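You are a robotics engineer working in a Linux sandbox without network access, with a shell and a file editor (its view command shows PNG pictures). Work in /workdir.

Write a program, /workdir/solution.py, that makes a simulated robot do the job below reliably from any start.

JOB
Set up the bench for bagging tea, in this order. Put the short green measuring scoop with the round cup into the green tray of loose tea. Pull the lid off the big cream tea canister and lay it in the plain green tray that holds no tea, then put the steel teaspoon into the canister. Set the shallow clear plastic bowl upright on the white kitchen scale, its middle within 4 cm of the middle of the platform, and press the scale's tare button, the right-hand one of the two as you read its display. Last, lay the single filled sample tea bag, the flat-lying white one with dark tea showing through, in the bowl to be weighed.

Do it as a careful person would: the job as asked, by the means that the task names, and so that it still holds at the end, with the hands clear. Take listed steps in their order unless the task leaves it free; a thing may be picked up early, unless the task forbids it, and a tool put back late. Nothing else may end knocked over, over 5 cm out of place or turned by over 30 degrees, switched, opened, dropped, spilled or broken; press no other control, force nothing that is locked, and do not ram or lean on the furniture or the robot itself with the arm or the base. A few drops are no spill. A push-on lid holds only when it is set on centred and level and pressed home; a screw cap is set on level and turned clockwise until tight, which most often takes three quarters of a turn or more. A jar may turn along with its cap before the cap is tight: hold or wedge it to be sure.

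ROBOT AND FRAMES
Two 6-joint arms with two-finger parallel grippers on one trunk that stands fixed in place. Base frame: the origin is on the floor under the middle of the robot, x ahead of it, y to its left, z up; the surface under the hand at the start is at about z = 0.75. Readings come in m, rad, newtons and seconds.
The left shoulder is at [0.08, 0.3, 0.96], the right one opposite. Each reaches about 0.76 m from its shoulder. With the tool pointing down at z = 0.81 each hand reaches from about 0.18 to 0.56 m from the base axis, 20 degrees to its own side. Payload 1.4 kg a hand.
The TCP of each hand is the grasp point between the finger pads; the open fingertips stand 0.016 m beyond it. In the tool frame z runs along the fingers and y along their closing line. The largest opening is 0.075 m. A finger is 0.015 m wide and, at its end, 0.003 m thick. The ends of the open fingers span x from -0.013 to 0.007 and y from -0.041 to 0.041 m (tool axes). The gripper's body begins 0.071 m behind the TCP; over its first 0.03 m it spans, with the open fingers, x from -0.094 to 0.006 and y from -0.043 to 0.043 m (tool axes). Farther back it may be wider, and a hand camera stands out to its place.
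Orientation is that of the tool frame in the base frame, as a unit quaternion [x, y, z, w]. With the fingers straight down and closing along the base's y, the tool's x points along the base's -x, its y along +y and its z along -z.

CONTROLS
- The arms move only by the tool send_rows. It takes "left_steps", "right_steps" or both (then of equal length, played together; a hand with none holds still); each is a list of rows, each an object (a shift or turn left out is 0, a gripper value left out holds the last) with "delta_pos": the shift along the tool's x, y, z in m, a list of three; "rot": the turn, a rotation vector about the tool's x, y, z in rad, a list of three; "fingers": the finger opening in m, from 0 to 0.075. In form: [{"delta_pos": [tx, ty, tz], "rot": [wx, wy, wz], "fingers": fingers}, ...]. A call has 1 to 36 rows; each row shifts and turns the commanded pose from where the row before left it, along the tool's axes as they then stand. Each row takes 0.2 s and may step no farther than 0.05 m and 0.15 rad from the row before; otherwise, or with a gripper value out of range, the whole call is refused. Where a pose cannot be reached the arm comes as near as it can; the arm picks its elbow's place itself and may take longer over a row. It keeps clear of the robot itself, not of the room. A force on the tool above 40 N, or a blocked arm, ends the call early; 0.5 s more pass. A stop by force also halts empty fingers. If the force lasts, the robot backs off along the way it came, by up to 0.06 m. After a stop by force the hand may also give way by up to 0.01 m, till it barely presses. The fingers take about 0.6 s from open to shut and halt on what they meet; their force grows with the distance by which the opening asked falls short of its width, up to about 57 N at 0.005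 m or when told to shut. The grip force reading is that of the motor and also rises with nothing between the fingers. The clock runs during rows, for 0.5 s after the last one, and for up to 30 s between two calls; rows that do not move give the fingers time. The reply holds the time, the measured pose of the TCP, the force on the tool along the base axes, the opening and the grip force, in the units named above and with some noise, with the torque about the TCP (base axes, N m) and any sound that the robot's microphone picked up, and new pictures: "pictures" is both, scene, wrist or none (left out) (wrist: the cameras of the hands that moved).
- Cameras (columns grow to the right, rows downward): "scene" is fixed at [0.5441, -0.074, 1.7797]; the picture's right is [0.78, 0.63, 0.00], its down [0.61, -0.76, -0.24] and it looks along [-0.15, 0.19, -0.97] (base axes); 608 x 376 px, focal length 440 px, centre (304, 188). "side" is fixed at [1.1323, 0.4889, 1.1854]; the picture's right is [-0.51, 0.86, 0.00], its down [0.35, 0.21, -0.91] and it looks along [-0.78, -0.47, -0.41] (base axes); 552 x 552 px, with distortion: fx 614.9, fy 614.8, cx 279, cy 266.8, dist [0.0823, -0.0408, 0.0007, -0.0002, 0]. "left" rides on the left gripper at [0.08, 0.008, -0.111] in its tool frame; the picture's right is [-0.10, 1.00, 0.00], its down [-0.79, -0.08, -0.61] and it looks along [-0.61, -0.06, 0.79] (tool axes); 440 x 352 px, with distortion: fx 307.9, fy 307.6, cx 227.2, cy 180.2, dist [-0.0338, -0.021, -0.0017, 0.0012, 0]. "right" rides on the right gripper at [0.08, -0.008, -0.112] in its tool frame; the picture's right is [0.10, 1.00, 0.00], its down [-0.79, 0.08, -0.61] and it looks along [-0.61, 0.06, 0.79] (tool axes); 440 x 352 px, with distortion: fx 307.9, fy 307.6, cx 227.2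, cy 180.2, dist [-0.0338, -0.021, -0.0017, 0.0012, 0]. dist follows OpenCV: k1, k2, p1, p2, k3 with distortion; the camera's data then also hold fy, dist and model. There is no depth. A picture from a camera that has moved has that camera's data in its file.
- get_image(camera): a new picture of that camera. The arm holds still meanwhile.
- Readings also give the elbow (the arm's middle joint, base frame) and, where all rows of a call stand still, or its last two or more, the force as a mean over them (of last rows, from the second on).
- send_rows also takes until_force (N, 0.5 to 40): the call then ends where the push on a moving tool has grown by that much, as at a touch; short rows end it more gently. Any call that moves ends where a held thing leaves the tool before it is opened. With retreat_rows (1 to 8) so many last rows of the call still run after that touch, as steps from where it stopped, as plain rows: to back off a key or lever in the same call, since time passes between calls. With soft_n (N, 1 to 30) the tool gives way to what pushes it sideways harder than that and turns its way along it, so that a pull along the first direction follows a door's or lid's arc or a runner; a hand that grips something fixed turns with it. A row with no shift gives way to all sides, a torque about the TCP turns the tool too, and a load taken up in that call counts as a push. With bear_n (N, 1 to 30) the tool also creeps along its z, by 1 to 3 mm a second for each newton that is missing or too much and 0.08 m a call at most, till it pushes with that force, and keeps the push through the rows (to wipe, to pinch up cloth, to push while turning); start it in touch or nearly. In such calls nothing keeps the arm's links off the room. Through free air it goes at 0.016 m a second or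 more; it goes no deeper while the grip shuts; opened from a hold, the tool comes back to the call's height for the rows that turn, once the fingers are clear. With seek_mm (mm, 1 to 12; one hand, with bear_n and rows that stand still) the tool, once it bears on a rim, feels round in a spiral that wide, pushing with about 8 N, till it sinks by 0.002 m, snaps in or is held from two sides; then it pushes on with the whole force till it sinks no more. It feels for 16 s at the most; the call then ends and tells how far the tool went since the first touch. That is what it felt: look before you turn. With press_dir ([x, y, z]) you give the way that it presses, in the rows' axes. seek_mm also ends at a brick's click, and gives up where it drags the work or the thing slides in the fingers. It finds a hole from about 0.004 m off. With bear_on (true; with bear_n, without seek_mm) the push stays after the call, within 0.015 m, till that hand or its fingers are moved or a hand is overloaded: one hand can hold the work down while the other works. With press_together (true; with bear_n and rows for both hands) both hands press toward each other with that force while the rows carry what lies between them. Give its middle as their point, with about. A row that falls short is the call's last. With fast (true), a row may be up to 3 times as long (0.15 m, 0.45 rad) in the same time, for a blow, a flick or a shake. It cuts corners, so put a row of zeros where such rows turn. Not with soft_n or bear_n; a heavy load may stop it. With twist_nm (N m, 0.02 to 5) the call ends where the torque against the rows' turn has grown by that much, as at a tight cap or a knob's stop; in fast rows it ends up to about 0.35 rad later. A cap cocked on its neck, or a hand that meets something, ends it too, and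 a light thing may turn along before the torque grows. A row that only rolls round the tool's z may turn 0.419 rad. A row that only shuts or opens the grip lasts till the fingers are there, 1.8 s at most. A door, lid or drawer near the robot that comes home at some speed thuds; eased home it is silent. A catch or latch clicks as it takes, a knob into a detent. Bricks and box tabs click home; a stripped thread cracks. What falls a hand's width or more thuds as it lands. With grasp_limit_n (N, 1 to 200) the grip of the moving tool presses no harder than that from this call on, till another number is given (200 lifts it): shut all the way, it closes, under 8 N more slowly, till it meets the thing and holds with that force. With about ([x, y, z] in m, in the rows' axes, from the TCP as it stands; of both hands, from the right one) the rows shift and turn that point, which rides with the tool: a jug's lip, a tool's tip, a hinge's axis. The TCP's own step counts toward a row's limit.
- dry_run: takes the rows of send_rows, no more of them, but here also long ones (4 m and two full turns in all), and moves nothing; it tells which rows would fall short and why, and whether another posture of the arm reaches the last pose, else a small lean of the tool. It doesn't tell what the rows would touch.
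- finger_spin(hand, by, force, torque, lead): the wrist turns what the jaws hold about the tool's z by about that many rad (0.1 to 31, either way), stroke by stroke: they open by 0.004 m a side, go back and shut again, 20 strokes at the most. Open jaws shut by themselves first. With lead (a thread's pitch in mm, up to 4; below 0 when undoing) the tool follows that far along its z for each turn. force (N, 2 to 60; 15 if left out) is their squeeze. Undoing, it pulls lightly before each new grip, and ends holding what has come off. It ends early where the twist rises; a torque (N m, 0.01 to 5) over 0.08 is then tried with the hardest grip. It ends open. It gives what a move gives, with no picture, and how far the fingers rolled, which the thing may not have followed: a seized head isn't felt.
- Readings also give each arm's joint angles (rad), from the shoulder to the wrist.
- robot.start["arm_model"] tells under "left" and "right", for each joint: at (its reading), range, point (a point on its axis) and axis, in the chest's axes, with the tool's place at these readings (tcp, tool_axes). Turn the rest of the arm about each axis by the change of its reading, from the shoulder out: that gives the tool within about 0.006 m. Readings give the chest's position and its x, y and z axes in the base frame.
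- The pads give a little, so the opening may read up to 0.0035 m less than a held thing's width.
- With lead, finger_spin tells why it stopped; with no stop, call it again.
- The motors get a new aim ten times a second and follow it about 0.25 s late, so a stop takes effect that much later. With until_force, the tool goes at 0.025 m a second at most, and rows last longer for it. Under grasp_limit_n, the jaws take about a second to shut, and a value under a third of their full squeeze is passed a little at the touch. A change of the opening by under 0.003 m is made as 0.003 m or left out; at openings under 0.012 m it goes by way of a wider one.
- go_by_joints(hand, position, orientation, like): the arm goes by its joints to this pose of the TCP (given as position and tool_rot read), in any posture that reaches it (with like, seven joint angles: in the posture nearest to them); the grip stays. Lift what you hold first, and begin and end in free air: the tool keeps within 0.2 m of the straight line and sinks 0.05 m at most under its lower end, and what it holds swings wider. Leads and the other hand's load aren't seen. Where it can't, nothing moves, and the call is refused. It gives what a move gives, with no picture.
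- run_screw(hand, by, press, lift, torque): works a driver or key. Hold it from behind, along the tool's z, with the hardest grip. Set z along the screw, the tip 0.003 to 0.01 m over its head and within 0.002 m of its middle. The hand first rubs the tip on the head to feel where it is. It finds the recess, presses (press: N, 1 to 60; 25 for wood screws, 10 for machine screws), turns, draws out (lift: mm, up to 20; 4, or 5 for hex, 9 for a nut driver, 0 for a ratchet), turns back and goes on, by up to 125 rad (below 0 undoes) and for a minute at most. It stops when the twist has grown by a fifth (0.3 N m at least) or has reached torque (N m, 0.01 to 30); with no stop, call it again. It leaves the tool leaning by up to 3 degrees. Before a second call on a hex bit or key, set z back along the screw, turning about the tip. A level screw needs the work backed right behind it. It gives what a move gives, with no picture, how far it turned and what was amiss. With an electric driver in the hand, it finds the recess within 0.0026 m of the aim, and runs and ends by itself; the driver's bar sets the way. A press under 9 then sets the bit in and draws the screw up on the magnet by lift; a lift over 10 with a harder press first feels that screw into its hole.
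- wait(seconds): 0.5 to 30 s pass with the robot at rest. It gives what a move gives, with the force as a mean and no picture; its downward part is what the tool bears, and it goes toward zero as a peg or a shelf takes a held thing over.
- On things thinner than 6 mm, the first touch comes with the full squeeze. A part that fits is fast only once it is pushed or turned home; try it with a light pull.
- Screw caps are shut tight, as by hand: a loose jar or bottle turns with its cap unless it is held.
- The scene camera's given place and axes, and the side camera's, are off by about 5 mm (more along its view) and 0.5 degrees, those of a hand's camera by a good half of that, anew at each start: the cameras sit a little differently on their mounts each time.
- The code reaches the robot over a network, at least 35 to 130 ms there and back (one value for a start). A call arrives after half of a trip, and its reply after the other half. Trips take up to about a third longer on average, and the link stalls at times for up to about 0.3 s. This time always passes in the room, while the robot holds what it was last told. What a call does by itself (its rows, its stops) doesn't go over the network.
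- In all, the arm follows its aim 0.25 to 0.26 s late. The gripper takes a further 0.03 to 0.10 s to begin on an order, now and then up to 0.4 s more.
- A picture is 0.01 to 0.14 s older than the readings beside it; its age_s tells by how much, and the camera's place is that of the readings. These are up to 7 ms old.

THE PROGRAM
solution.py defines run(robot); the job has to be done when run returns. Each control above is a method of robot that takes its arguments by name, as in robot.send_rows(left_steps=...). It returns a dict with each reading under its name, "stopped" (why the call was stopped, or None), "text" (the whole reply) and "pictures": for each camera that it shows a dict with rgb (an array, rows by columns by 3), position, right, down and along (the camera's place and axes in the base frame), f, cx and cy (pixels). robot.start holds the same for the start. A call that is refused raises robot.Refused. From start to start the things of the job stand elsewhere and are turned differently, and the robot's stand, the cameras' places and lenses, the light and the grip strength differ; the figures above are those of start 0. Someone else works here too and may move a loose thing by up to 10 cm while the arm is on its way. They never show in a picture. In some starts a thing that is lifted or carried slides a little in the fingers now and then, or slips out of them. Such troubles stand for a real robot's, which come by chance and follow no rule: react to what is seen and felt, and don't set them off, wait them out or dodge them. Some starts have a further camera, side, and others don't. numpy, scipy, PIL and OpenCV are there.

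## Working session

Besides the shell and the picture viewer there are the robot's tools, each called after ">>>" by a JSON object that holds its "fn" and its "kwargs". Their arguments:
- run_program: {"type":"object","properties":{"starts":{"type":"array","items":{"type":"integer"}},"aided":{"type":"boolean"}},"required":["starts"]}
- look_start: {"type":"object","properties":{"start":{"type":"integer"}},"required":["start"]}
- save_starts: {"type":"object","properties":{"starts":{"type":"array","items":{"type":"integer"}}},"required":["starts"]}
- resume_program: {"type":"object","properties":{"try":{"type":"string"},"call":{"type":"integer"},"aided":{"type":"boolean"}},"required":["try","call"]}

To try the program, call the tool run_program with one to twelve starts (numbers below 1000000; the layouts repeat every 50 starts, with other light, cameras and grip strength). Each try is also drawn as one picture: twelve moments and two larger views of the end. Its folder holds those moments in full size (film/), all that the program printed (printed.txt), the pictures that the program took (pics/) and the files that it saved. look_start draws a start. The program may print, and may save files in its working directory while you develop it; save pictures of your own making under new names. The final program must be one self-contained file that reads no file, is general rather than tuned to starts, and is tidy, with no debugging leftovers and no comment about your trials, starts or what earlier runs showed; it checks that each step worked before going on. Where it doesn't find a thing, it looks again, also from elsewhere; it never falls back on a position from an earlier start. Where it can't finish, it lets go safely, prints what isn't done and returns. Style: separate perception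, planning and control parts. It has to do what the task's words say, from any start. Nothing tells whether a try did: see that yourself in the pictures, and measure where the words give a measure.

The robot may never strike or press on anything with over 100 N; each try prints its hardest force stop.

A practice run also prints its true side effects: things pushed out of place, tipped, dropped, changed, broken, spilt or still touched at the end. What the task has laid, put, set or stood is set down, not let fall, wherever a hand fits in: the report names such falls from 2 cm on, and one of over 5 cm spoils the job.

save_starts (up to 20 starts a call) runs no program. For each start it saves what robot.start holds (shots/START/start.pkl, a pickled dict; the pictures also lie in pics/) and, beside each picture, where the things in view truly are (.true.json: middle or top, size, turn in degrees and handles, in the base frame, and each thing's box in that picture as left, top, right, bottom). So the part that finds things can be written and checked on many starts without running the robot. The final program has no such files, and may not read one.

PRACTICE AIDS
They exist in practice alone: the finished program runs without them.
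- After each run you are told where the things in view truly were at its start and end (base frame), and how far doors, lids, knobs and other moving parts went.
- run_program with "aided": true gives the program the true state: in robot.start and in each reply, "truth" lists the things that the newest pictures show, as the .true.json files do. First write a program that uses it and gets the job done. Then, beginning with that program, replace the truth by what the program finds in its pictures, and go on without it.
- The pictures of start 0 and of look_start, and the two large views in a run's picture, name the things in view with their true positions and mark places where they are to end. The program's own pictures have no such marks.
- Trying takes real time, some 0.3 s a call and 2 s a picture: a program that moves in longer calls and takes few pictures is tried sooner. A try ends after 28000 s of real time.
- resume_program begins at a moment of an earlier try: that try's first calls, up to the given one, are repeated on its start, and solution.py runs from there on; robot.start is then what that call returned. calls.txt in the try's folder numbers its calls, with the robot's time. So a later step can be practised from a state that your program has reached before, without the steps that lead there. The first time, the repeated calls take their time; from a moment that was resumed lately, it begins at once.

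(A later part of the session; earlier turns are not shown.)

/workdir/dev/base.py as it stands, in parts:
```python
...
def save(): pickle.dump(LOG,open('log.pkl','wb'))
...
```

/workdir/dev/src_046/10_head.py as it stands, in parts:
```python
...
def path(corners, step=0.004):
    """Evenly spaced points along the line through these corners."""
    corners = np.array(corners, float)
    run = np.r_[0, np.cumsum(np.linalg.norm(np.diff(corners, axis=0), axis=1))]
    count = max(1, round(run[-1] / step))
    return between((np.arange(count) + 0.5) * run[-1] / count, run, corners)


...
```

>>> {"fn": "run_program", "kwargs": {"starts": [200,201,206,211,214,215,216,218,220,174,178,188]}}

```text
start 200: the program ran to its end; ended at 297 s after 251 calls; force stops 0; side effects: none; picture: runs/047_start200/film.png
truly, at the start (base frame, m): measuring scoop middle [0.635, 0.278, 0.767], turned -123.0 degrees; tea tray middle [0.652, 0.12, 0.78], turned -88.0 degrees; stock canister middle [0.402, 0.269, 0.8], turned 165.0 degrees; spare tray top [0.641, 0.286, 0.754], turned -87.0 degrees; teaspoon middle [0.367, -0.069, 0.757], turned 89.0 degrees; weighing bowl middle [0.42, 0.1, 0.769], turned -90.0 degrees; scale platform top [0.579, -0.064, 0.782], turned -90.0 degrees; tare button middle [0.489, -0.051, 0.772], slid to -0.0 (shut 0.0, open 0.002); sample tea bag middle [0.39, -0.2, 0.757], turned -90.0 degrees; lid middle [0.402, 0.269, 0.858], turned 165.0 degrees; empty tea bag middle [0.517, -0.208, 0.754]; empty tea bag middle [0.527, -0.206, 0.758]; empty tea bag middle [0.526, -0.202, 0.756]; empty tea bag middle [0.537, -0.216, 0.757]; pink basket middle [0.597, -0.212, 0.786], turned -91.0 degrees; empty tea bag middle [0.616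, -0.215, 0.797]
truly, at the end (base frame, m): measuring scoop middle [0.588, 0.115, 0.78], turned -146.0 degrees; tea tray middle [0.652, 0.12, 0.78], turned -89.0 degrees; stock canister middle [0.404, 0.274, 0.8], turned 158.0 degrees; spare tray top [0.641, 0.286, 0.754], turned -87.0 degrees; teaspoon middle [0.427, 0.289, 0.814], turned -148.0 degrees; weighing bowl middle [0.592, -0.057, 0.801], turned -112.0 degrees; scale platform top [0.579, -0.064, 0.782], turned -90.0 degrees; tare button middle [0.489, -0.051, 0.772], slid to -0.0 (shut 0.0, open 0.002); sample tea bag middle [0.595, -0.053, 0.794]; empty tea bag middle [0.517, -0.209, 0.748]; empty tea bag middle [0.527, -0.206, 0.758]; empty tea bag middle [0.526, -0.202, 0.756]; filled tea bag middle [0.56, 0.5, 0.825], turned -89.0 degrees; filled tea bag middle [0.553, 0.423, 0.825], turned -89.0 degrees; empty tea bag middle [0.537, -0.216, 0.757]; filled tea bag middle [0.567, 0.574, 0.826], turned -89.0 degrees
truly, parts that move: tare button slides from 0 (shut) to 2 (open) mm: -0 at the start, -0 to 1.5 on the way, -0 at the end; power button slides from 0 (shut) to 2 (open) mm: -0 at the start, -0 to -0 on the way, -0 at the end
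The bench is set up.

start 201: the program ran to its end; ended at 319 s after 266 calls; force stops 0; side effects: none; picture: runs/047_start201/film.png
truly, at the start (base frame, m): measuring scoop middle [0.685, 0.278, 0.767], turned -123.0 degrees; tea tray middle [0.702, 0.12, 0.78], turned -88.0 degrees; stock canister middle [0.47, 0.27, 0.8], turned -90.0 degrees; spare tray top [0.691, 0.286, 0.754], turned -87.0 degrees; teaspoon middle [0.427, -0.067, 0.757], turned 74.0 degrees; weighing bowl middle [0.47, 0.1, 0.769], turned -90.0 degrees; scale platform top [0.629, -0.064, 0.782], turned -90.0 degrees; tare button middle [0.539, -0.051, 0.772], slid to -0.0 (shut 0.0, open 0.002); sample tea bag middle [0.44, -0.2, 0.757], turned -90.0 degrees; lid middle [0.47, 0.27, 0.858], turned -90.0 degrees; empty tea bag middle [0.567, -0.208, 0.754]; empty tea bag middle [0.577, -0.206, 0.758]; empty tea bag middle [0.576, -0.202, 0.756]; empty tea bag middle [0.587, -0.216, 0.757]; filled tea bag middle [0.603, 0.423, 0.825], turned -89.0 degrees; filled tea bag middle [0.623, 0.424, 0.825], turned -90.0 degrees
truly, at the end (base frame, m): measuring scoop middle [0.633, 0.116, 0.782], turned -169.0 degrees; tea tray middle [0.702, 0.12, 0.78], turned -89.0 degrees; stock canister middle [0.469, 0.27, 0.8], turned -90.0 degrees; spare tray top [0.691, 0.287, 0.754], turned -87.0 degrees; teaspoon middle [0.492, 0.255, 0.818], turned 146.0 degrees; weighing bowl middle [0.646, -0.043, 0.801], turned -116.0 degrees; scale platform top [0.629, -0.064, 0.782], turned -90.0 degrees; tare button middle [0.539, -0.051, 0.772], slid to -0.0 (shut 0.0, open 0.002); sample tea bag middle [0.64, -0.041, 0.793]; empty tea bag middle [0.577, -0.206, 0.758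]; empty tea bag middle [0.576, -0.202, 0.756]; empty tea bag middle [0.587, -0.216, 0.757]; filled tea bag middle [0.61, 0.5, 0.825], turned -89.0 degrees; filled tea bag middle [0.603, 0.423, 0.825], turned -89.0 degrees
truly, parts that move: tare button slides from 0 (shut) to 2 (open) mm: -0 at the start, -0 to 1.5 on the way, -0 at the end; power button slides from 0 (shut) to 2 (open) mm: -0 at the start, -0 to -0 on the way, -0 at the end
The bench is set up.

start 206: the program ran to its end; ended at 323 s after 265 calls; force stops 0; side effects: none; picture: runs/047_start206/film.png
truly, at the start (base frame, m): measuring scoop middle [0.635, 0.228, 0.767], turned -123.0 degrees; tea tray middle [0.652, 0.07, 0.78], turned -88.0 degrees; stock canister middle [0.4, 0.211, 0.8], turned 99.0 degrees; spare tray top [0.641, 0.236, 0.754], turned -87.0 degrees; teaspoon middle [0.367, -0.116, 0.757], turned 83.0 degrees; weighing bowl middle [0.42, 0.05, 0.769], turned -90.0 degrees; scale platform top [0.579, -0.114, 0.782], turned -90.0 degrees; tare button middle [0.489, -0.101, 0.772], slid to -0.0 (shut 0.0, open 0.002); sample tea bag middle [0.39, -0.25, 0.757], turned -90.0 degrees; lid middle [0.4, 0.211, 0.858], turned 99.0 degrees; empty tea bag middle [0.517, -0.258, 0.754]; empty tea bag middle [0.527, -0.256, 0.758]; empty tea bag middle [0.526, -0.252, 0.756]; filled tea bag middle [0.553, 0.373, 0.825], turned -89.0 degrees; empty tea bag middle [0.537, -0.266, 0.757]; filled tea bag middle [0.573, 0.374, 0.825], turned -90.0 degrees
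truly, at the end (base frame, m): measuring scoop middle [0.581, 0.069, 0.782], turned -163.0 degrees; tea tray middle [0.652, 0.07, 0.78], turned -88.0 degrees; stock canister middle [0.399, 0.211, 0.8], turned 99.0 degrees; spare tray top [0.641, 0.236, 0.754], turned -87.0 degrees; teaspoon middle [0.42, 0.232, 0.815], turned -137.0 degrees; weighing bowl middle [0.596, -0.103, 0.801], turned -106.0 degrees; scale platform top [0.579, -0.114, 0.782], turned -90.0 degrees; tare button middle [0.489, -0.101, 0.772], slid to -0.0 (shut 0.0, open 0.002); sample tea bag middle [0.6, -0.105, 0.794]; empty tea bag middle [0.517, -0.258, 0.752]; empty tea bag middle [0.527, -0.256, 0.758]; empty tea bag middle [0.526, -0.252, 0.756]; empty tea bag middle [0.537, -0.266, 0.757]; filled tea bag middle [0.56, 0.45, 0.825], turned -89.0 degrees; filled tea bag middle [0.567, 0.524, 0.826], turned -89.0 degrees; pink basket middle [0.597, -0.262, 0.786], turned -91.0 degrees
truly, parts that move: tare button slides from 0 (shut) to 2 (open) mm: -0 at the start, -0 to 1.5 on the way, -0 at the end; power button slides from 0 (shut) to 2 (open) mm: -0 at the start, -0 to -0 on the way, -0 at the end
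The bench is set up.

start 211: the program ran to its end; ended at 326 s after 276 calls; force stops 0; side effects: none; picture: runs/047_start211/film.png
truly, at the start (base frame, m): measuring scoop middle [0.585, 0.228, 0.767], turned -123.0 degrees; tea tray middle [0.602, 0.07, 0.78], turned -88.0 degrees; stock canister middle [0.353, 0.217, 0.8], turned 172.0 degrees; spare tray top [0.591, 0.236, 0.754], turned -87.0 degrees; teaspoon middle [0.329, -0.114, 0.757], turned 62.0 degrees; weighing bowl middle [0.37, 0.05, 0.769], turned -90.0 degrees; scale platform top [0.529, -0.114, 0.782], turned -90.0 degrees; tare button middle [0.439, -0.101, 0.772], slid to -0.0 (shut 0.0, open 0.002); sample tea bag middle [0.34, -0.25, 0.757], turned -90.0 degrees; lid middle [0.353, 0.217, 0.858], turned 172.0 degrees; filled tea bag middle [0.503, 0.373, 0.825], turned -89.0 degrees; empty tea bag middle [0.467, -0.258, 0.754]; empty tea bag middle [0.477, -0.256, 0.758]; empty tea bag middle [0.476, -0.263, 0.755]; empty tea bag middle [0.476, -0.252, 0.756]; empty tea bag middle [0.487, -0.266, 0.757]
truly, at the end (base frame, m): measuring scoop middle [0.551, 0.06, 0.779], turned -144.0 degrees; tea tray middle [0.602, 0.07, 0.78], turned -89.0 degrees; stock canister middle [0.353, 0.217, 0.8], turned 172.0 degrees; spare tray top [0.591, 0.235, 0.754], turned -87.0 degrees; teaspoon middle [0.359, 0.217, 0.805], turned -132.0 degrees; weighing bowl middle [0.54, -0.107, 0.801], turned 176.0 degrees; scale platform top [0.529, -0.114, 0.782], turned -90.0 degrees; tare button middle [0.439, -0.101, 0.772], slid to -0.0 (shut 0.0, open 0.002); sample tea bag middle [0.544, -0.107, 0.794]; empty tea bag middle [0.467, -0.258, 0.752]; empty tea bag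 middle [0.477, -0.256, 0.758]; empty tea bag middle [0.476, -0.263, 0.755]; empty tea bag middle [0.476, -0.252, 0.756]; empty tea bag middle [0.484, -0.262, 0.756]; empty tea bag middle [0.487, -0.266, 0.757]; filled tea bag middle [0.51, 0.45, 0.825], turned -89.0 degrees
truly, parts that move: tare button slides from 0 (shut) to 2 (open) mm: -0 at the start, -0 to 1.5 on the way, -0 at the end; power button slides from 0 (shut) to 2 (open) mm: -0 at the start, -0 to -0 on the way, -0 at the end
The bench is set up.

start 214: the program ran to its end; ended at 326 s after 264 calls; force stops 0; side effects: none; picture: runs/047_start214/film.png
truly, at the start (base frame, m): measuring scoop middle [0.635, 0.228, 0.767], turned -123.0 degrees; tea tray middle [0.652, 0.07, 0.78], turned -88.0 degrees; stock canister middle [0.414, 0.207, 0.8], turned 96.0 degrees; spare tray top [0.641, 0.236, 0.754], turned -87.0 degrees; teaspoon middle [0.372, -0.124, 0.757], turned 81.0 degrees; weighing bowl middle [0.42, 0.05, 0.769], turned -90.0 degrees; scale platform top [0.579, -0.114, 0.782], turned -90.0 degrees; tare button middle [0.489, -0.101, 0.772], slid to -0.0 (shut 0.0, open 0.002); sample tea bag middle [0.39, -0.25, 0.757], turned -90.0 degrees; lid middle [0.414, 0.207, 0.858], turned 96.0 degrees; empty tea bag middle [0.517, -0.258, 0.754]; empty tea bag middle [0.527, -0.256, 0.758]; empty tea bag middle [0.526, -0.252, 0.756]; filled tea bag middle [0.553, 0.373, 0.825], turned -89.0 degrees; empty tea bag middle [0.534, -0.262, 0.756]; empty tea bag middle [0.537, -0.266, 0.757]
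truly, at the end (base frame, m): measuring scoop middle [0.595, 0.066, 0.78], turned -141.0 degrees; tea tray middle [0.652, 0.07, 0.78], turned -89.0 degrees; stock canister middle [0.413, 0.207, 0.8], turned 97.0 degrees; spare tray top [0.641, 0.236, 0.754], turned -87.0 degrees; teaspoon middle [0.424, 0.181, 0.816], turned 104.0 degrees; weighing bowl middle [0.591, -0.095, 0.801], turned -156.0 degrees; scale platform top [0.579, -0.114, 0.782], turned -90.0 degrees; tare button middle [0.489, -0.101, 0.772], slid to -0.0 (shut 0.0, open 0.002); sample tea bag middle [0.595, -0.094, 0.794]; empty tea bag middle [0.517, -0.258, 0.754]; empty tea bag middle [0.527, -0.256, 0.758]; empty tea bag middle [0.526, -0.252, 0.756]; empty tea bag middle [0.534, -0.262, 0.756]; empty tea bag middle [0.537, -0.266, 0.757]; filled tea bag middle [0.56, 0.45, 0.825], turned -89.0 degrees; filled tea bag middle [0.567, 0.524, 0.826], turned -89.0 degrees
truly, parts that move: tare button slides from 0 (shut) to 2 (open) mm: -0 at the start, -0 to 1.5 on the way, -0 at the end; power button slides from 0 (shut) to 2 (open) mm: -0 at the start, -0 to -0 on the way, -0 at the end
The bench is set up.

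start 215: the program ran to its end; ended at 304 s after 256 calls; force stops 0; side effects: none; picture: runs/047_start215/film.png
truly, at the start (base frame, m): measuring scoop middle [0.635, 0.178, 0.767], turned -123.0 degrees; tea tray middle [0.652, 0.02, 0.78], turned -88.0 degrees; stock canister middle [0.398, 0.175, 0.8], turned 97.0 degrees; spare tray top [0.641, 0.186, 0.754], turned -87.0 degrees; teaspoon middle [0.374, -0.162, 0.757], turned -113.0 degrees; weighing bowl middle [0.42, 0.0, 0.769], turned -90.0 degrees; scale platform top [0.579, -0.164, 0.782], turned -90.0 degrees; tare button middle [0.489, -0.151, 0.772], slid to -0.0 (shut 0.0, open 0.002); sample tea bag middle [0.39, -0.3, 0.757], turned -90.0 degrees; lid middle [0.398, 0.175, 0.858], turned 97.0 degrees; filled tea bag middle [0.553, 0.323, 0.825], turned -89.0 degrees; empty tea bag middle [0.517, -0.308, 0.754]; empty tea bag middle [0.527, -0.306, 0.758]; empty tea bag middle [0.526, -0.302, 0.756]; empty tea bag middle [0.537, -0.316, 0.757]; filled tea bag middle [0.573, 0.324, 0.825], turned -90.0 degrees
truly, at the end (base frame, m): measuring scoop middle [0.583, 0.021, 0.782], turned -171.0 degrees; tea tray middle [0.652, 0.02, 0.78], turned -89.0 degrees; stock canister middle [0.398, 0.175, 0.8], turned 97.0 degrees; spare tray top [0.641, 0.187, 0.754], turned -87.0 degrees; teaspoon middle [0.419, 0.178, 0.812], turned 174.0 degrees; weighing bowl middle [0.587, -0.154, 0.801], turned -159.0 degrees; scale platform top [0.579, -0.164, 0.782], turned -90.0 degrees; tare button middle [0.489, -0.151, 0.772], slid to -0.0 (shut 0.0, open 0.002); sample tea bag middle [0.592, -0.152, 0.795]; empty tea bag middle [0.517, -0.308, 0.754]; empty tea bag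 middle [0.527, -0.306, 0.758]; empty tea bag middle [0.526, -0.302, 0.756]; empty tea bag middle [0.537, -0.316, 0.757]; power button middle [0.495, -0.131, 0.772], slid to -0.0 (shut 0.0, open 0.002); filled tea bag middle [0.567, 0.474, 0.826], turned -89.0 degrees; pink basket middle [0.597, -0.312, 0.786], turned -91.0 degrees
truly, parts that move: tare button slides from 0 (shut) to 2 (open) mm: -0 at the start, -0 to 1.5 on the way, -0 at the end; power button slides from 0 (shut) to 2 (open) mm: -0 at the start, -0 to -0 on the way, -0 at the end
The bench is set up.

start 216: the program ran to its end; ended at 381 s after 316 calls; force stops 0; side effects: none; picture: runs/047_start216/film.png
truly, at the start (base frame, m): measuring scoop middle [0.585, 0.228, 0.767], turned -123.0 degrees; tea tray middle [0.602, 0.07, 0.78], turned -88.0 degrees; stock canister middle [0.37, 0.22, 0.8], turned -90.0 degrees; spare tray top [0.591, 0.236, 0.754], turned -87.0 degrees; teaspoon middle [0.326, -0.129, 0.757], turned 82.0 degrees; weighing bowl middle [0.37, 0.05, 0.769], turned -90.0 degrees; scale platform top [0.529, -0.114, 0.782], turned -90.0 degrees; tare button middle [0.439, -0.101, 0.772], slid to -0.0 (shut 0.0, open 0.002); sample tea bag middle [0.34, -0.25, 0.757], turned -90.0 degrees; lid middle [0.37, 0.22, 0.858], turned -90.0 degrees; empty tea bag middle [0.467, -0.258, 0.754]; filled tea bag middle [0.503, 0.373, 0.825], turned -89.0 degrees; empty tea bag middle [0.477, -0.256, 0.758]; empty tea bag middle [0.476, -0.263, 0.755]; empty tea bag middle [0.476, -0.252, 0.756]; empty tea bag middle [0.487, -0.266, 0.757]
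truly, at the end (base frame, m): measuring scoop middle [0.545, 0.06, 0.781], turned -143.0 degrees; tea tray middle [0.602, 0.07, 0.78], turned -89.0 degrees; stock canister middle [0.369, 0.22, 0.8], turned -91.0 degrees; spare tray top [0.591, 0.236, 0.754], turned -87.0 degrees; teaspoon middle [0.379, 0.2, 0.809], turned 96.0 degrees; weighing bowl middle [0.533, -0.092, 0.801], turned -175.0 degrees; scale platform top [0.529, -0.114, 0.782], turned -90.0 degrees; tare button middle [0.439, -0.101, 0.772], slid to -0.0 (shut 0.0, open 0.002); sample tea bag middle [0.539, -0.098, 0.795]; empty tea bag middle [0.467, -0.258, 0.754]; empty tea bag middle [0.477, -0.256, 0.758]; empty tea bag middle [0.476, -0.252, 0.756]; empty tea bag middle [0.487, -0.266, 0.757]; filled tea bag middle [0.51, 0.45, 0.825], turned -89.0 degrees; filled tea bag middle [0.517, 0.524, 0.826], turned -89.0 degrees; filled tea bag middle [0.503, 0.373, 0.825], turned -89.0 degrees
truly, parts that move: tare button slides from 0 (shut) to 2 (open) mm: -0 at the start, -0 to 1.5 on the way, -0 at the end; power button slides from 0 (shut) to 2 (open) mm: -0 at the start, -0 to -0 on the way, -0 at the end
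Trouble: the bowl is not on the middle of the scale.
The bench is set up.

start 218: the program ran to its end; ended at 361 s after 296 calls; force stops 0; side effects: none; picture: runs/047_start218/film.png
truly, at the start (base frame, m): measuring scoop middle [0.585, 0.178, 0.767], turned -123.0 degrees; tea tray middle [0.602, 0.02, 0.78], turned -88.0 degrees; stock canister middle [0.37, 0.17, 0.8], turned -90.0 degrees; spare tray top [0.591, 0.186, 0.754], turned -87.0 degrees; teaspoon middle [0.328, -0.174, 0.757], turned -118.0 degrees; weighing bowl middle [0.37, 0.0, 0.769], turned -90.0 degrees; scale platform top [0.529, -0.164, 0.782], turned -90.0 degrees; tare button middle [0.439, -0.151, 0.772], slid to -0.0 (shut 0.0, open 0.002); sample tea bag middle [0.34, -0.3, 0.757], turned -90.0 degrees; lid middle [0.37, 0.17, 0.858], turned -90.0 degrees; filled tea bag middle [0.503, 0.323, 0.825], turned -89.0 degrees; empty tea bag middle [0.467, -0.308, 0.754]; empty tea bag middle [0.477, -0.306, 0.758]; empty tea bag middle [0.476, -0.302, 0.756]; filled tea bag middle [0.523, 0.324, 0.825], turned -90.0 degrees; empty tea bag middle [0.484, -0.312, 0.756]
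truly, at the end (base frame, m): measuring scoop middle [0.533, 0.015, 0.783], turned -151.0 degrees; tea tray middle [0.602, 0.02, 0.78], turned -89.0 degrees; stock canister middle [0.371, 0.17, 0.8], turned -90.0 degrees; spare tray top [0.591, 0.186, 0.754], turned -87.0 degrees; teaspoon middle [0.39, 0.169, 0.811], turned 167.0 degrees; weighing bowl middle [0.539, -0.15, 0.801], turned -170.0 degrees; scale platform top [0.529, -0.164, 0.782], turned -90.0 degrees; tare button middle [0.439, -0.151, 0.772], slid to -0.0 (shut 0.0, open 0.002); sample tea bag middle [0.541, -0.152, 0.794]; empty tea bag middle [0.467, -0.308, 0.754]; empty tea bag middle [0.477, -0.306, 0.758]; empty tea bag middle [0.476, -0.302, 0.756]; empty tea bag middle [0.487, -0.316, 0.757]; filled tea bag middle [0.517, 0.474, 0.826], turned -89.0 degrees; power button middle [0.445, -0.131, 0.772], slid to -0.0 (shut 0.0, open 0.002); pink basket middle [0.547, -0.312, 0.786], turned -91.0 degrees
truly, parts that move: tare button slides from 0 (shut) to 2 (open) mm: -0 at the start, -0 to 1.5 on the way, -0 at the end; power button slides from 0 (shut) to 2 (open) mm: -0 at the start, -0 to -0 on the way, -0 at the end
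Trouble: the right arm was stopped: stopped in row 2 (right hand): the held thing left the tool; the commanded pose is now the measured one.
The bench is set up.

start 220: the program ran to its end; ended at 322 s after 272 calls; force stops 0; side effects: none; picture: runs/047_start220/film.png
truly, at the start (base frame, m): measuring scoop middle [0.685, 0.178, 0.767], turned -123.0 degrees; tea tray middle [0.702, 0.02, 0.78], turned -88.0 degrees; stock canister middle [0.456, 0.166, 0.8], turned -78.0 degrees; spare tray top [0.691, 0.186, 0.754], turned -87.0 degrees; teaspoon middle [0.424, -0.18, 0.757], turned -103.0 degrees; weighing bowl middle [0.47, 0.0, 0.769], turned -90.0 degrees; scale platform top [0.629, -0.164, 0.782], turned -90.0 degrees; tare button middle [0.539, -0.151, 0.772], slid to -0.0 (shut 0.0, open 0.002); sample tea bag middle [0.44, -0.3, 0.757], turned -90.0 degrees; lid middle [0.456, 0.166, 0.858], turned -78.0 degrees; empty tea bag middle [0.567, -0.308, 0.754]; empty tea bag middle [0.576, -0.302, 0.756]; empty tea bag middle [0.577, -0.306, 0.758]; filled tea bag middle [0.603, 0.323, 0.825], turned -89.0 degrees; empty tea bag middle [0.587, -0.316, 0.757]; filled tea bag middle [0.623, 0.324, 0.825], turned -90.0 degrees
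truly, at the end (base frame, m): measuring scoop middle [0.63, 0.021, 0.784], turned 175.0 degrees; tea tray middle [0.702, 0.02, 0.78], turned -89.0 degrees; stock canister middle [0.455, 0.166, 0.8], turned -78.0 degrees; teaspoon middle [0.48, 0.165, 0.813], turned -175.0 degrees; weighing bowl middle [0.648, -0.155, 0.801], turned -101.0 degrees; scale platform top [0.629, -0.164, 0.782], turned -90.0 degrees; tare button middle [0.539, -0.151, 0.772], slid to -0.0 (shut 0.0, open 0.002); sample tea bag middle [0.647, -0.162, 0.794]; empty tea bag middle [0.567, -0.308, 0.752]; empty tea bag middle [0.577, -0.306, 0.758]; empty tea bag middle [0.576, -0.302, 0.756]; empty tea bag middle [0.587, -0.316, 0.757]; power button middle [0.545, -0.131, 0.772], slid to -0.0 (shut 0.0, open 0.002); pink basket middle [0.647, -0.312, 0.786], turned -91.0 degrees; filled tea bag middle [0.617, 0.474, 0.826], turned -89.0 degrees
truly, parts that move: tare button slides from 0 (shut) to 2 (open) mm: -0 at the start, -0 to 1.5 on the way, -0 at the end; power button slides from 0 (shut) to 2 (open) mm: -0 at the start, -0 to -0 on the way, -0 at the end
The bench is set up.

start 174: the program ran to its end; ended at 327 s after 267 calls; force stops 0; side effects: none; picture: runs/047_start174/film.png
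truly, at the start (base frame, m): measuring scoop middle [0.635, 0.228, 0.767], turned -123.0 degrees; tea tray middle [0.652, 0.07, 0.78], turned -88.0 degrees; stock canister middle [0.42, 0.22, 0.8], turned -90.0 degrees; spare tray top [0.641, 0.236, 0.754], turned -87.0 degrees; teaspoon middle [0.382, -0.126, 0.757], turned -87.0 degrees; weighing bowl middle [0.42, 0.05, 0.769], turned -90.0 degrees; scale platform top [0.579, -0.114, 0.782], turned -90.0 degrees; tare button middle [0.489, -0.101, 0.772], slid to -0.0 (shut 0.0, open 0.002); sample tea bag middle [0.39, -0.25, 0.757], turned -90.0 degrees; lid middle [0.42, 0.22, 0.858], turned -90.0 degrees; empty tea bag middle [0.517, -0.258, 0.754]; empty tea bag middle [0.527, -0.256, 0.758]; empty tea bag middle [0.526, -0.252, 0.756]; filled tea bag middle [0.553, 0.373, 0.825], turned -89.0 degrees; empty tea bag middle [0.537, -0.266, 0.757]; filled tea bag middle [0.573, 0.374, 0.825], turned -90.0 degrees
truly, at the end (base frame, m): measuring scoop middle [0.584, 0.064, 0.785], turned -146.0 degrees; tea tray middle [0.652, 0.07, 0.78], turned -89.0 degrees; stock canister middle [0.42, 0.22, 0.8], turned -90.0 degrees; spare tray top [0.641, 0.235, 0.754], turned -87.0 degrees; teaspoon middle [0.44, 0.225, 0.812], turned -149.0 degrees; weighing bowl middle [0.592, -0.098, 0.801], turned -105.0 degrees; scale platform top [0.579, -0.114, 0.782], turned -90.0 degrees; tare button middle [0.489, -0.101, 0.772], slid to -0.0 (shut 0.0, open 0.002); sample tea bag middle [0.597, -0.099, 0.794]; empty tea bag middle [0.517, -0.259, 0.75]; empty tea bag middle [0.527, -0.256, 0.758]; empty tea bag middle [0.526, -0.252, 0.756]; empty tea bag middle [0.537, -0.266, 0.757]; filled tea bag middle [0.56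, 0.45, 0.825], turned -89.0 degrees; filled tea bag middle [0.567, 0.524, 0.826], turned -89.0 degrees; filled tea bag middle [0.553, 0.373, 0.825], turned -89.0 degrees
truly, parts that move: tare button slides from 0 (shut) to 2 (open) mm: -0 at the start, -0 to 1.5 on the way, -0 at the end; power button slides from 0 (shut) to 2 (open) mm: -0 at the start, -0 to -0 on the way, -0 at the end
The bench is set up.

start 178: the program ran to its end; ended at 308 s after 267 calls; force stops 0; side effects: none; picture: runs/047_start178/film.png
truly, at the start (base frame, m): measuring scoop middle [0.635, 0.228, 0.767], turned -123.0 degrees; tea tray middle [0.652, 0.07, 0.78], turned -88.0 degrees; stock canister middle [0.4, 0.229, 0.8], turned 74.0 degrees; spare tray top [0.641, 0.236, 0.754], turned -87.0 degrees; teaspoon middle [0.376, -0.114, 0.757], turned -81.0 degrees; weighing bowl middle [0.42, 0.05, 0.769], turned -90.0 degrees; scale platform top [0.579, -0.114, 0.782], turned -90.0 degrees; tare button middle [0.489, -0.101, 0.772], slid to -0.0 (shut 0.0, open 0.002); sample tea bag middle [0.39, -0.25, 0.757], turned -90.0 degrees; lid middle [0.4, 0.229, 0.858], turned 74.0 degrees; empty tea bag middle [0.517, -0.258, 0.754]; empty tea bag middle [0.527, -0.256, 0.758]; empty tea bag middle [0.526, -0.252, 0.756]; filled tea bag middle [0.553, 0.373, 0.825], turned -89.0 degrees; empty tea bag middle [0.537, -0.266, 0.757]; filled tea bag middle [0.573, 0.374, 0.825], turned -90.0 degrees
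truly, at the end (base frame, m): measuring scoop middle [0.586, 0.066, 0.784], turned -157.0 degrees; tea tray middle [0.652, 0.07, 0.78], turned -89.0 degrees; stock canister middle [0.398, 0.23, 0.8], turned 75.0 degrees; teaspoon middle [0.425, 0.236, 0.814], turned -162.0 degrees; weighing bowl middle [0.599, -0.09, 0.801], turned -155.0 degrees; scale platform top [0.579, -0.114, 0.782], turned -90.0 degrees; tare button middle [0.489, -0.101, 0.772], slid to -0.0 (shut 0.0, open 0.002); sample tea bag middle [0.604, -0.095, 0.794]; empty tea bag middle [0.517, -0.259, 0.748]; empty tea bag middle [0.527, -0.256, 0.758]; empty tea bag middle [0.526, -0.252, 0.756]; empty tea bag middle [0.537, -0.266, 0.757]; filled tea bag middle [0.56, 0.45, 0.825], turned -89.0 degrees; filled tea bag middle [0.567, 0.524, 0.826], turned -89.0 degrees; filled tea bag middle [0.553, 0.373, 0.825], turned -89.0 degrees; filled tea bag middle [0.577, 0.449, 0.826], turned -91.0 degrees
truly, parts that move: tare button slides from 0 (shut) to 2 (open) mm: -0 at the start, -0 to 1.5 on the way, -0 at the end; power button slides from 0 (shut) to 2 (open) mm: -0 at the start, -0 to -0 on the way, -0 at the end
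The bench is set up.

start 188: the program ran to its end; ended at 300 s after 257 calls; force stops 0; side effects: none; picture: runs/047_start188/film.png
truly, at the start (base frame, m): measuring scoop middle [0.585, 0.178, 0.767], turned -123.0 degrees; tea tray middle [0.602, 0.02, 0.78], turned -88.0 degrees; stock canister middle [0.359, 0.167, 0.8], turned -167.0 degrees; spare tray top [0.591, 0.186, 0.754], turned -87.0 degrees; teaspoon middle [0.318, -0.176, 0.757], turned -101.0 degrees; weighing bowl middle [0.37, 0.0, 0.769], turned -90.0 degrees; scale platform top [0.529, -0.164, 0.782], turned -90.0 degrees; tare button middle [0.439, -0.151, 0.772], slid to -0.0 (shut 0.0, open 0.002); sample tea bag middle [0.34, -0.3, 0.757], turned -90.0 degrees; filled tea bag middle [0.503, 0.323, 0.825], turned -89.0 degrees; lid middle [0.359, 0.167, 0.858], turned -167.0 degrees; empty tea bag middle [0.467, -0.308, 0.754]; empty tea bag middle [0.477, -0.306, 0.758]; empty tea bag middle [0.476, -0.302, 0.756]; filled tea bag middle [0.523, 0.324, 0.825], turned -90.0 degrees; empty tea bag middle [0.484, -0.312, 0.756]
truly, at the end (base frame, m): measuring scoop middle [0.557, 0.019, 0.779], turned -145.0 degrees; tea tray middle [0.602, 0.02, 0.78], turned -89.0 degrees; stock canister middle [0.358, 0.167, 0.8], turned -167.0 degrees; spare tray top [0.591, 0.186, 0.754], turned -87.0 degrees; teaspoon middle [0.383, 0.165, 0.813], turned -176.0 degrees; weighing bowl middle [0.548, -0.154, 0.801], turned -157.0 degrees; scale platform top [0.529, -0.164, 0.782], turned -90.0 degrees; tare button middle [0.439, -0.151, 0.772], slid to -0.0 (shut 0.0, open 0.002); sample tea bag middle [0.552, -0.155, 0.794]; empty tea bag middle [0.467, -0.308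, 0.752]; empty tea bag middle [0.477, -0.306, 0.758]; empty tea bag middle [0.476, -0.302, 0.756]; empty tea bag middle [0.487, -0.316, 0.757]; filled tea bag middle [0.517, 0.474, 0.826], turned -89.0 degrees; filled tea bag middle [0.51, 0.4, 0.825], turned -89.0 degrees; power button middle [0.445, -0.131, 0.772], slid to -0.0 (shut 0.0, open 0.002)
truly, parts that move: tare button slides from 0 (shut) to 2 (open) mm: -0 at the start, -0 to 1.5 on the way, -0 at the end; power button slides from 0 (shut) to 2 (open) mm: -0 at the start, -0 to -0 on the way, -0 at the end
The bench is set up.
```

```bash
cd /workdir && grep -E "bowl|scale" runs/047_start216/out.txt | grep -v "see#.* S " | cut -c1-170 | head -40; for f in runs/047_*/out.txt; do echo "$(basename $(dirname $f)) $(grep -E 'shut spoon' $f | sed -E 's/.*(open [0-9.]+).*/\1/' | tr '\n' ' ') $(grep -E 'JUDGE bowl' $f | sed -E 's/.*JUDGE bowl //' | tr '\n' ' ')"; done; ls runs/047_start216/film
```

```text
[139|177s]    see#22 r scale q1.10 [ 533 -119  745] yaw-18 tw [0.5 0.1 0.1]
[141|183s]    see#23 r bowl q1.20 [371  59 748] yaw-0 tw [-0.4  0.   0.4]
[141|183s] hold bowl right [322  -1 782] pit22 lat-12 roll-89 rm0.51
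[144|186s]    conf#24 r bowl q1.00 [359  63 748] yaw-0 tw [-0.1 -0.2 -0. ]
[150|191s]   at bowl err [-1  0 -2] deg [-0.   0.5  0.1] lead [-1  0 -4] f [-1.3 -2.2  2.9] open 30.2 0.0 
[151|194s]   shut bowl err [-1  0 -2] deg [-0.   0.5  0.1] lead [-1  0 -4] f [-1.4 -1.8  1.6] open 8.3 20.6 
[154|197s]   lifted bowl err [0 0 0] deg [0. 0. 0.] lead [3 4 7] f [-1.  -1.9 -1.7] open 7.8 18.0 
[154|197s] release bowl right [477 -63 811] pit19 lat17 roll-23 rm1.04
[158|202s]   over bowl err [-2  3 45] deg [0.6 0.2 0.7] lead [ 2 -3 -5] f [1.5 2.5 1.4] open 7.8 18.7 
[171|212s]   down bowl err [5 1 3] deg [ 0.2 -1.6 -0.3] lead [-5 -2 -9] f [-0.3 -0.1  1.4] open 7.8 18.4 
[174|216s]   left bowl err [ 3 -1 58] deg [-0.2 -0.9 -0.2] lead [3 1 9] f [ 2.   1.7 -1.9] open 29.6 0.1 
[177|220s]    see#27 r scale front q1.15 [ 531 -118  747] yaw-18 tw [ 0.  -0.1 -0. ]
[179|223s]    see#28 r bowl q1.06 [ 561 -101  779] yaw0 tw [ 0.4 -0.2  0.2]
[179|223s]    JUDGE bowl 0.035 [23 26 32]
[179|223s] PRINT Trouble: the bowl is not on the middle of the scale.
[183|228s]    see#30 r scale front q1.11 [ 531 -116  747] yaw-18 tw [ 0.  -0.1 -0.1]
[185|231s]    see#31 r bowl q1.05 [ 561 -103  782] yaw0 tw [0.1 0.1 0.1]
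[185|231s]    JUDGE bowl 0.032 [24 21 36]
[188|238s]    see#32 l scale front q1.13 [ 525 -120  752] yaw-15 tw [0.1 0.  0.1]
[190|241s]    see#33 l bowl q1.07 [ 550 -104  786] yaw0 tw [ 0.5 -0.1 -0.2]
[190|241s] hold bowl left [489 -57 819] pit22 lat12 roll89 rm0.49
[193|244s]    conf#34 l bowl q0.95 [ 552 -103  785] yaw-0 tw [ 0.2 -0.2 -0. ]
[201|251s]   at bowl err [0 0 1] deg [-0.1  0.1 -0.1] lead [ 0  2 -7] f [ 0.2 -0.2  2.1] open 30.4 0.0 
[202|254s]   shut bowl err [-1  0 -2] deg [-0.2  0.1 -0.2] lead [ 2  2 -4] f [-0.2  0.   1.5] open 3.1 21.7 
[205|257s]   lifted bowl err [0 0 0] deg [0. 0. 0.] lead [ 5 -2 14] f [ 1.9 -2.  -2.8] open 3.1 22.0 
[205|257s] release bowl left [483 -47 818] pit24 lat6 roll76 rm0.72
[207|258s]   over bowl err [-4  0 29] deg [1.2 1.1 0.3] lead [ 4  0 11] f [ 8.2 -7.1 -0.7] open 3.1 21.8 
[216|265s]   down bowl err [ 1  1 15] deg [-0.7 -1.4 -0. ] lead [ 3  0 -1] f [-0.1 -0.7 -0.1] open 3.1 21.5 
[219|270s]   left bowl err [ 2  1 77] deg [-0.9 -1.2 -0.3] lead [ 3 -2 11] f [ 6.3 -4.4 -0.4] open 30.2 0.0 
[224|278s]    see#37 r scale front q1.14 [ 536 -114  749] yaw-18 tw [0.  0.1 0. ]
[226|280s]    see#38 r bowl q1.07 [ 546 -102  782] yaw0 tw [-0.   0.1 -0.1]
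[226|280s]    JUDGE bowl 0.015 [ 6 14 33]
[230|287s]    see#40 r scale front q1.00 [ 528 -112  747] yaw-18 tw [ 0.1 -0.1 -0. ]
[234|291s]    conf#41 r scale front q0.93 [ 523 -108  744] yaw-19 tw [0.1 0.  0. ]
[239|295s]    conf#42 r scale front q0.86 [ 522 -107  744] yaw-19 tw [ 0.1  0.  -0.1]
[256|313s]    see#43 r scale front q1.11 [ 529 -115  747] yaw-19 tw [0.2 0.1 0.2]
[258|316s]    see#44 r bowl q1.07 [ 546 -103  782] yaw0 tw [-0.2  0.   0. ]
[258|316s]    JUDGE bowl 0.021 [12 17 35]
[262|321s]    see#46 r bowl q1.08 [547 -96 780] yaw0 tw [ 0.1 -0.2 -0. ]
[309|371s]    see#51 r bowl q1.07 [544 -88 780] yaw0 tw [ 0.  -0.1 -0.1]
047_start174 open 7.2  0.020 [11 16 30] 0.021 [ 9 19 30] 0.021 [11 18 30] 
047_start178 open 6.8  0.028 [17 22 28] 0.027 [17 21 29] 0.032 [15 28 30] 
047_start188 open 6.8  0.024 [17 17 31] 0.025 [17 18 31] 0.024 [18 16 31] 
047_start200 open 7.5  0.018 [14 12 30] 0.017 [12 12 31] 0.016 [13 10 32] 
047_start201 open 7.0  0.015 [12  9 36] 0.017 [10 14 36] 0.026 [13 22 36] 
047_start206 open 7.0  0.021 [16 13 30] 0.021 [15 15 30] 0.021 [16 14 29] 
047_start211 open 7.2  0.016 [10 13 29] 0.015 [ 9 12 30] 0.015 [11 10 30] 
047_start214 open 8.1  0.024 [10 21 31] 0.024 [10 22 31] 0.024 [11 21 31] 
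047_start215 open 6.8  0.021 [ 5 21 31] 0.023 [ 5 22 31] 0.015 [ 7 13 30] 
047_start216 open 8.1  0.035 [23 26 32] 0.032 [24 21 36] 0.015 [ 6 14 33] 0.021 [12 17 35] 0.029 [ 5 29 34] 
047_start218 open 7.4 open 6.7  0.018 [ 8 16 30] 0.018 [ 7 17 31] 0.018 [ 8 16 31] 
047_start220 open 7.0  0.024 [16 18 32] 0.025 [14 20 31] 0.024 [21 12 31] 
00_0s.png
01_19s.png
02_50s.png
03_71s.png
04_89s.png
05_125s.png
06_150s.png
07_202s.png
08_237s.png
09_282s.png
10_364s.png
11_381s.png
```

```bash
cd /workdir && cat > tools/ends.py <<'EOF'
import sys,glob,os
from PIL import Image,ImageDraw
ds=sorted(glob.glob(f'/workdir/runs/{sys.argv[1]}_*'))
W=Image.new('RGB',(4*380,((len(ds)+3)//4)*330))
for i,d in enumerate(ds):
    m=Image.open(sorted(glob.glob(d+'/film/*.png'))[-1]).convert('RGB').crop((190,60,570,390))
    ImageDraw.Draw(m).text((4,4),os.path.basename(d),fill=(255,255,0)); W.paste(m,((i%4)*380,(i//4)*330))
W.save('/tmp/ends.png')
EOF
python3 tools/ends.py 047
```

```text
(no output)
```

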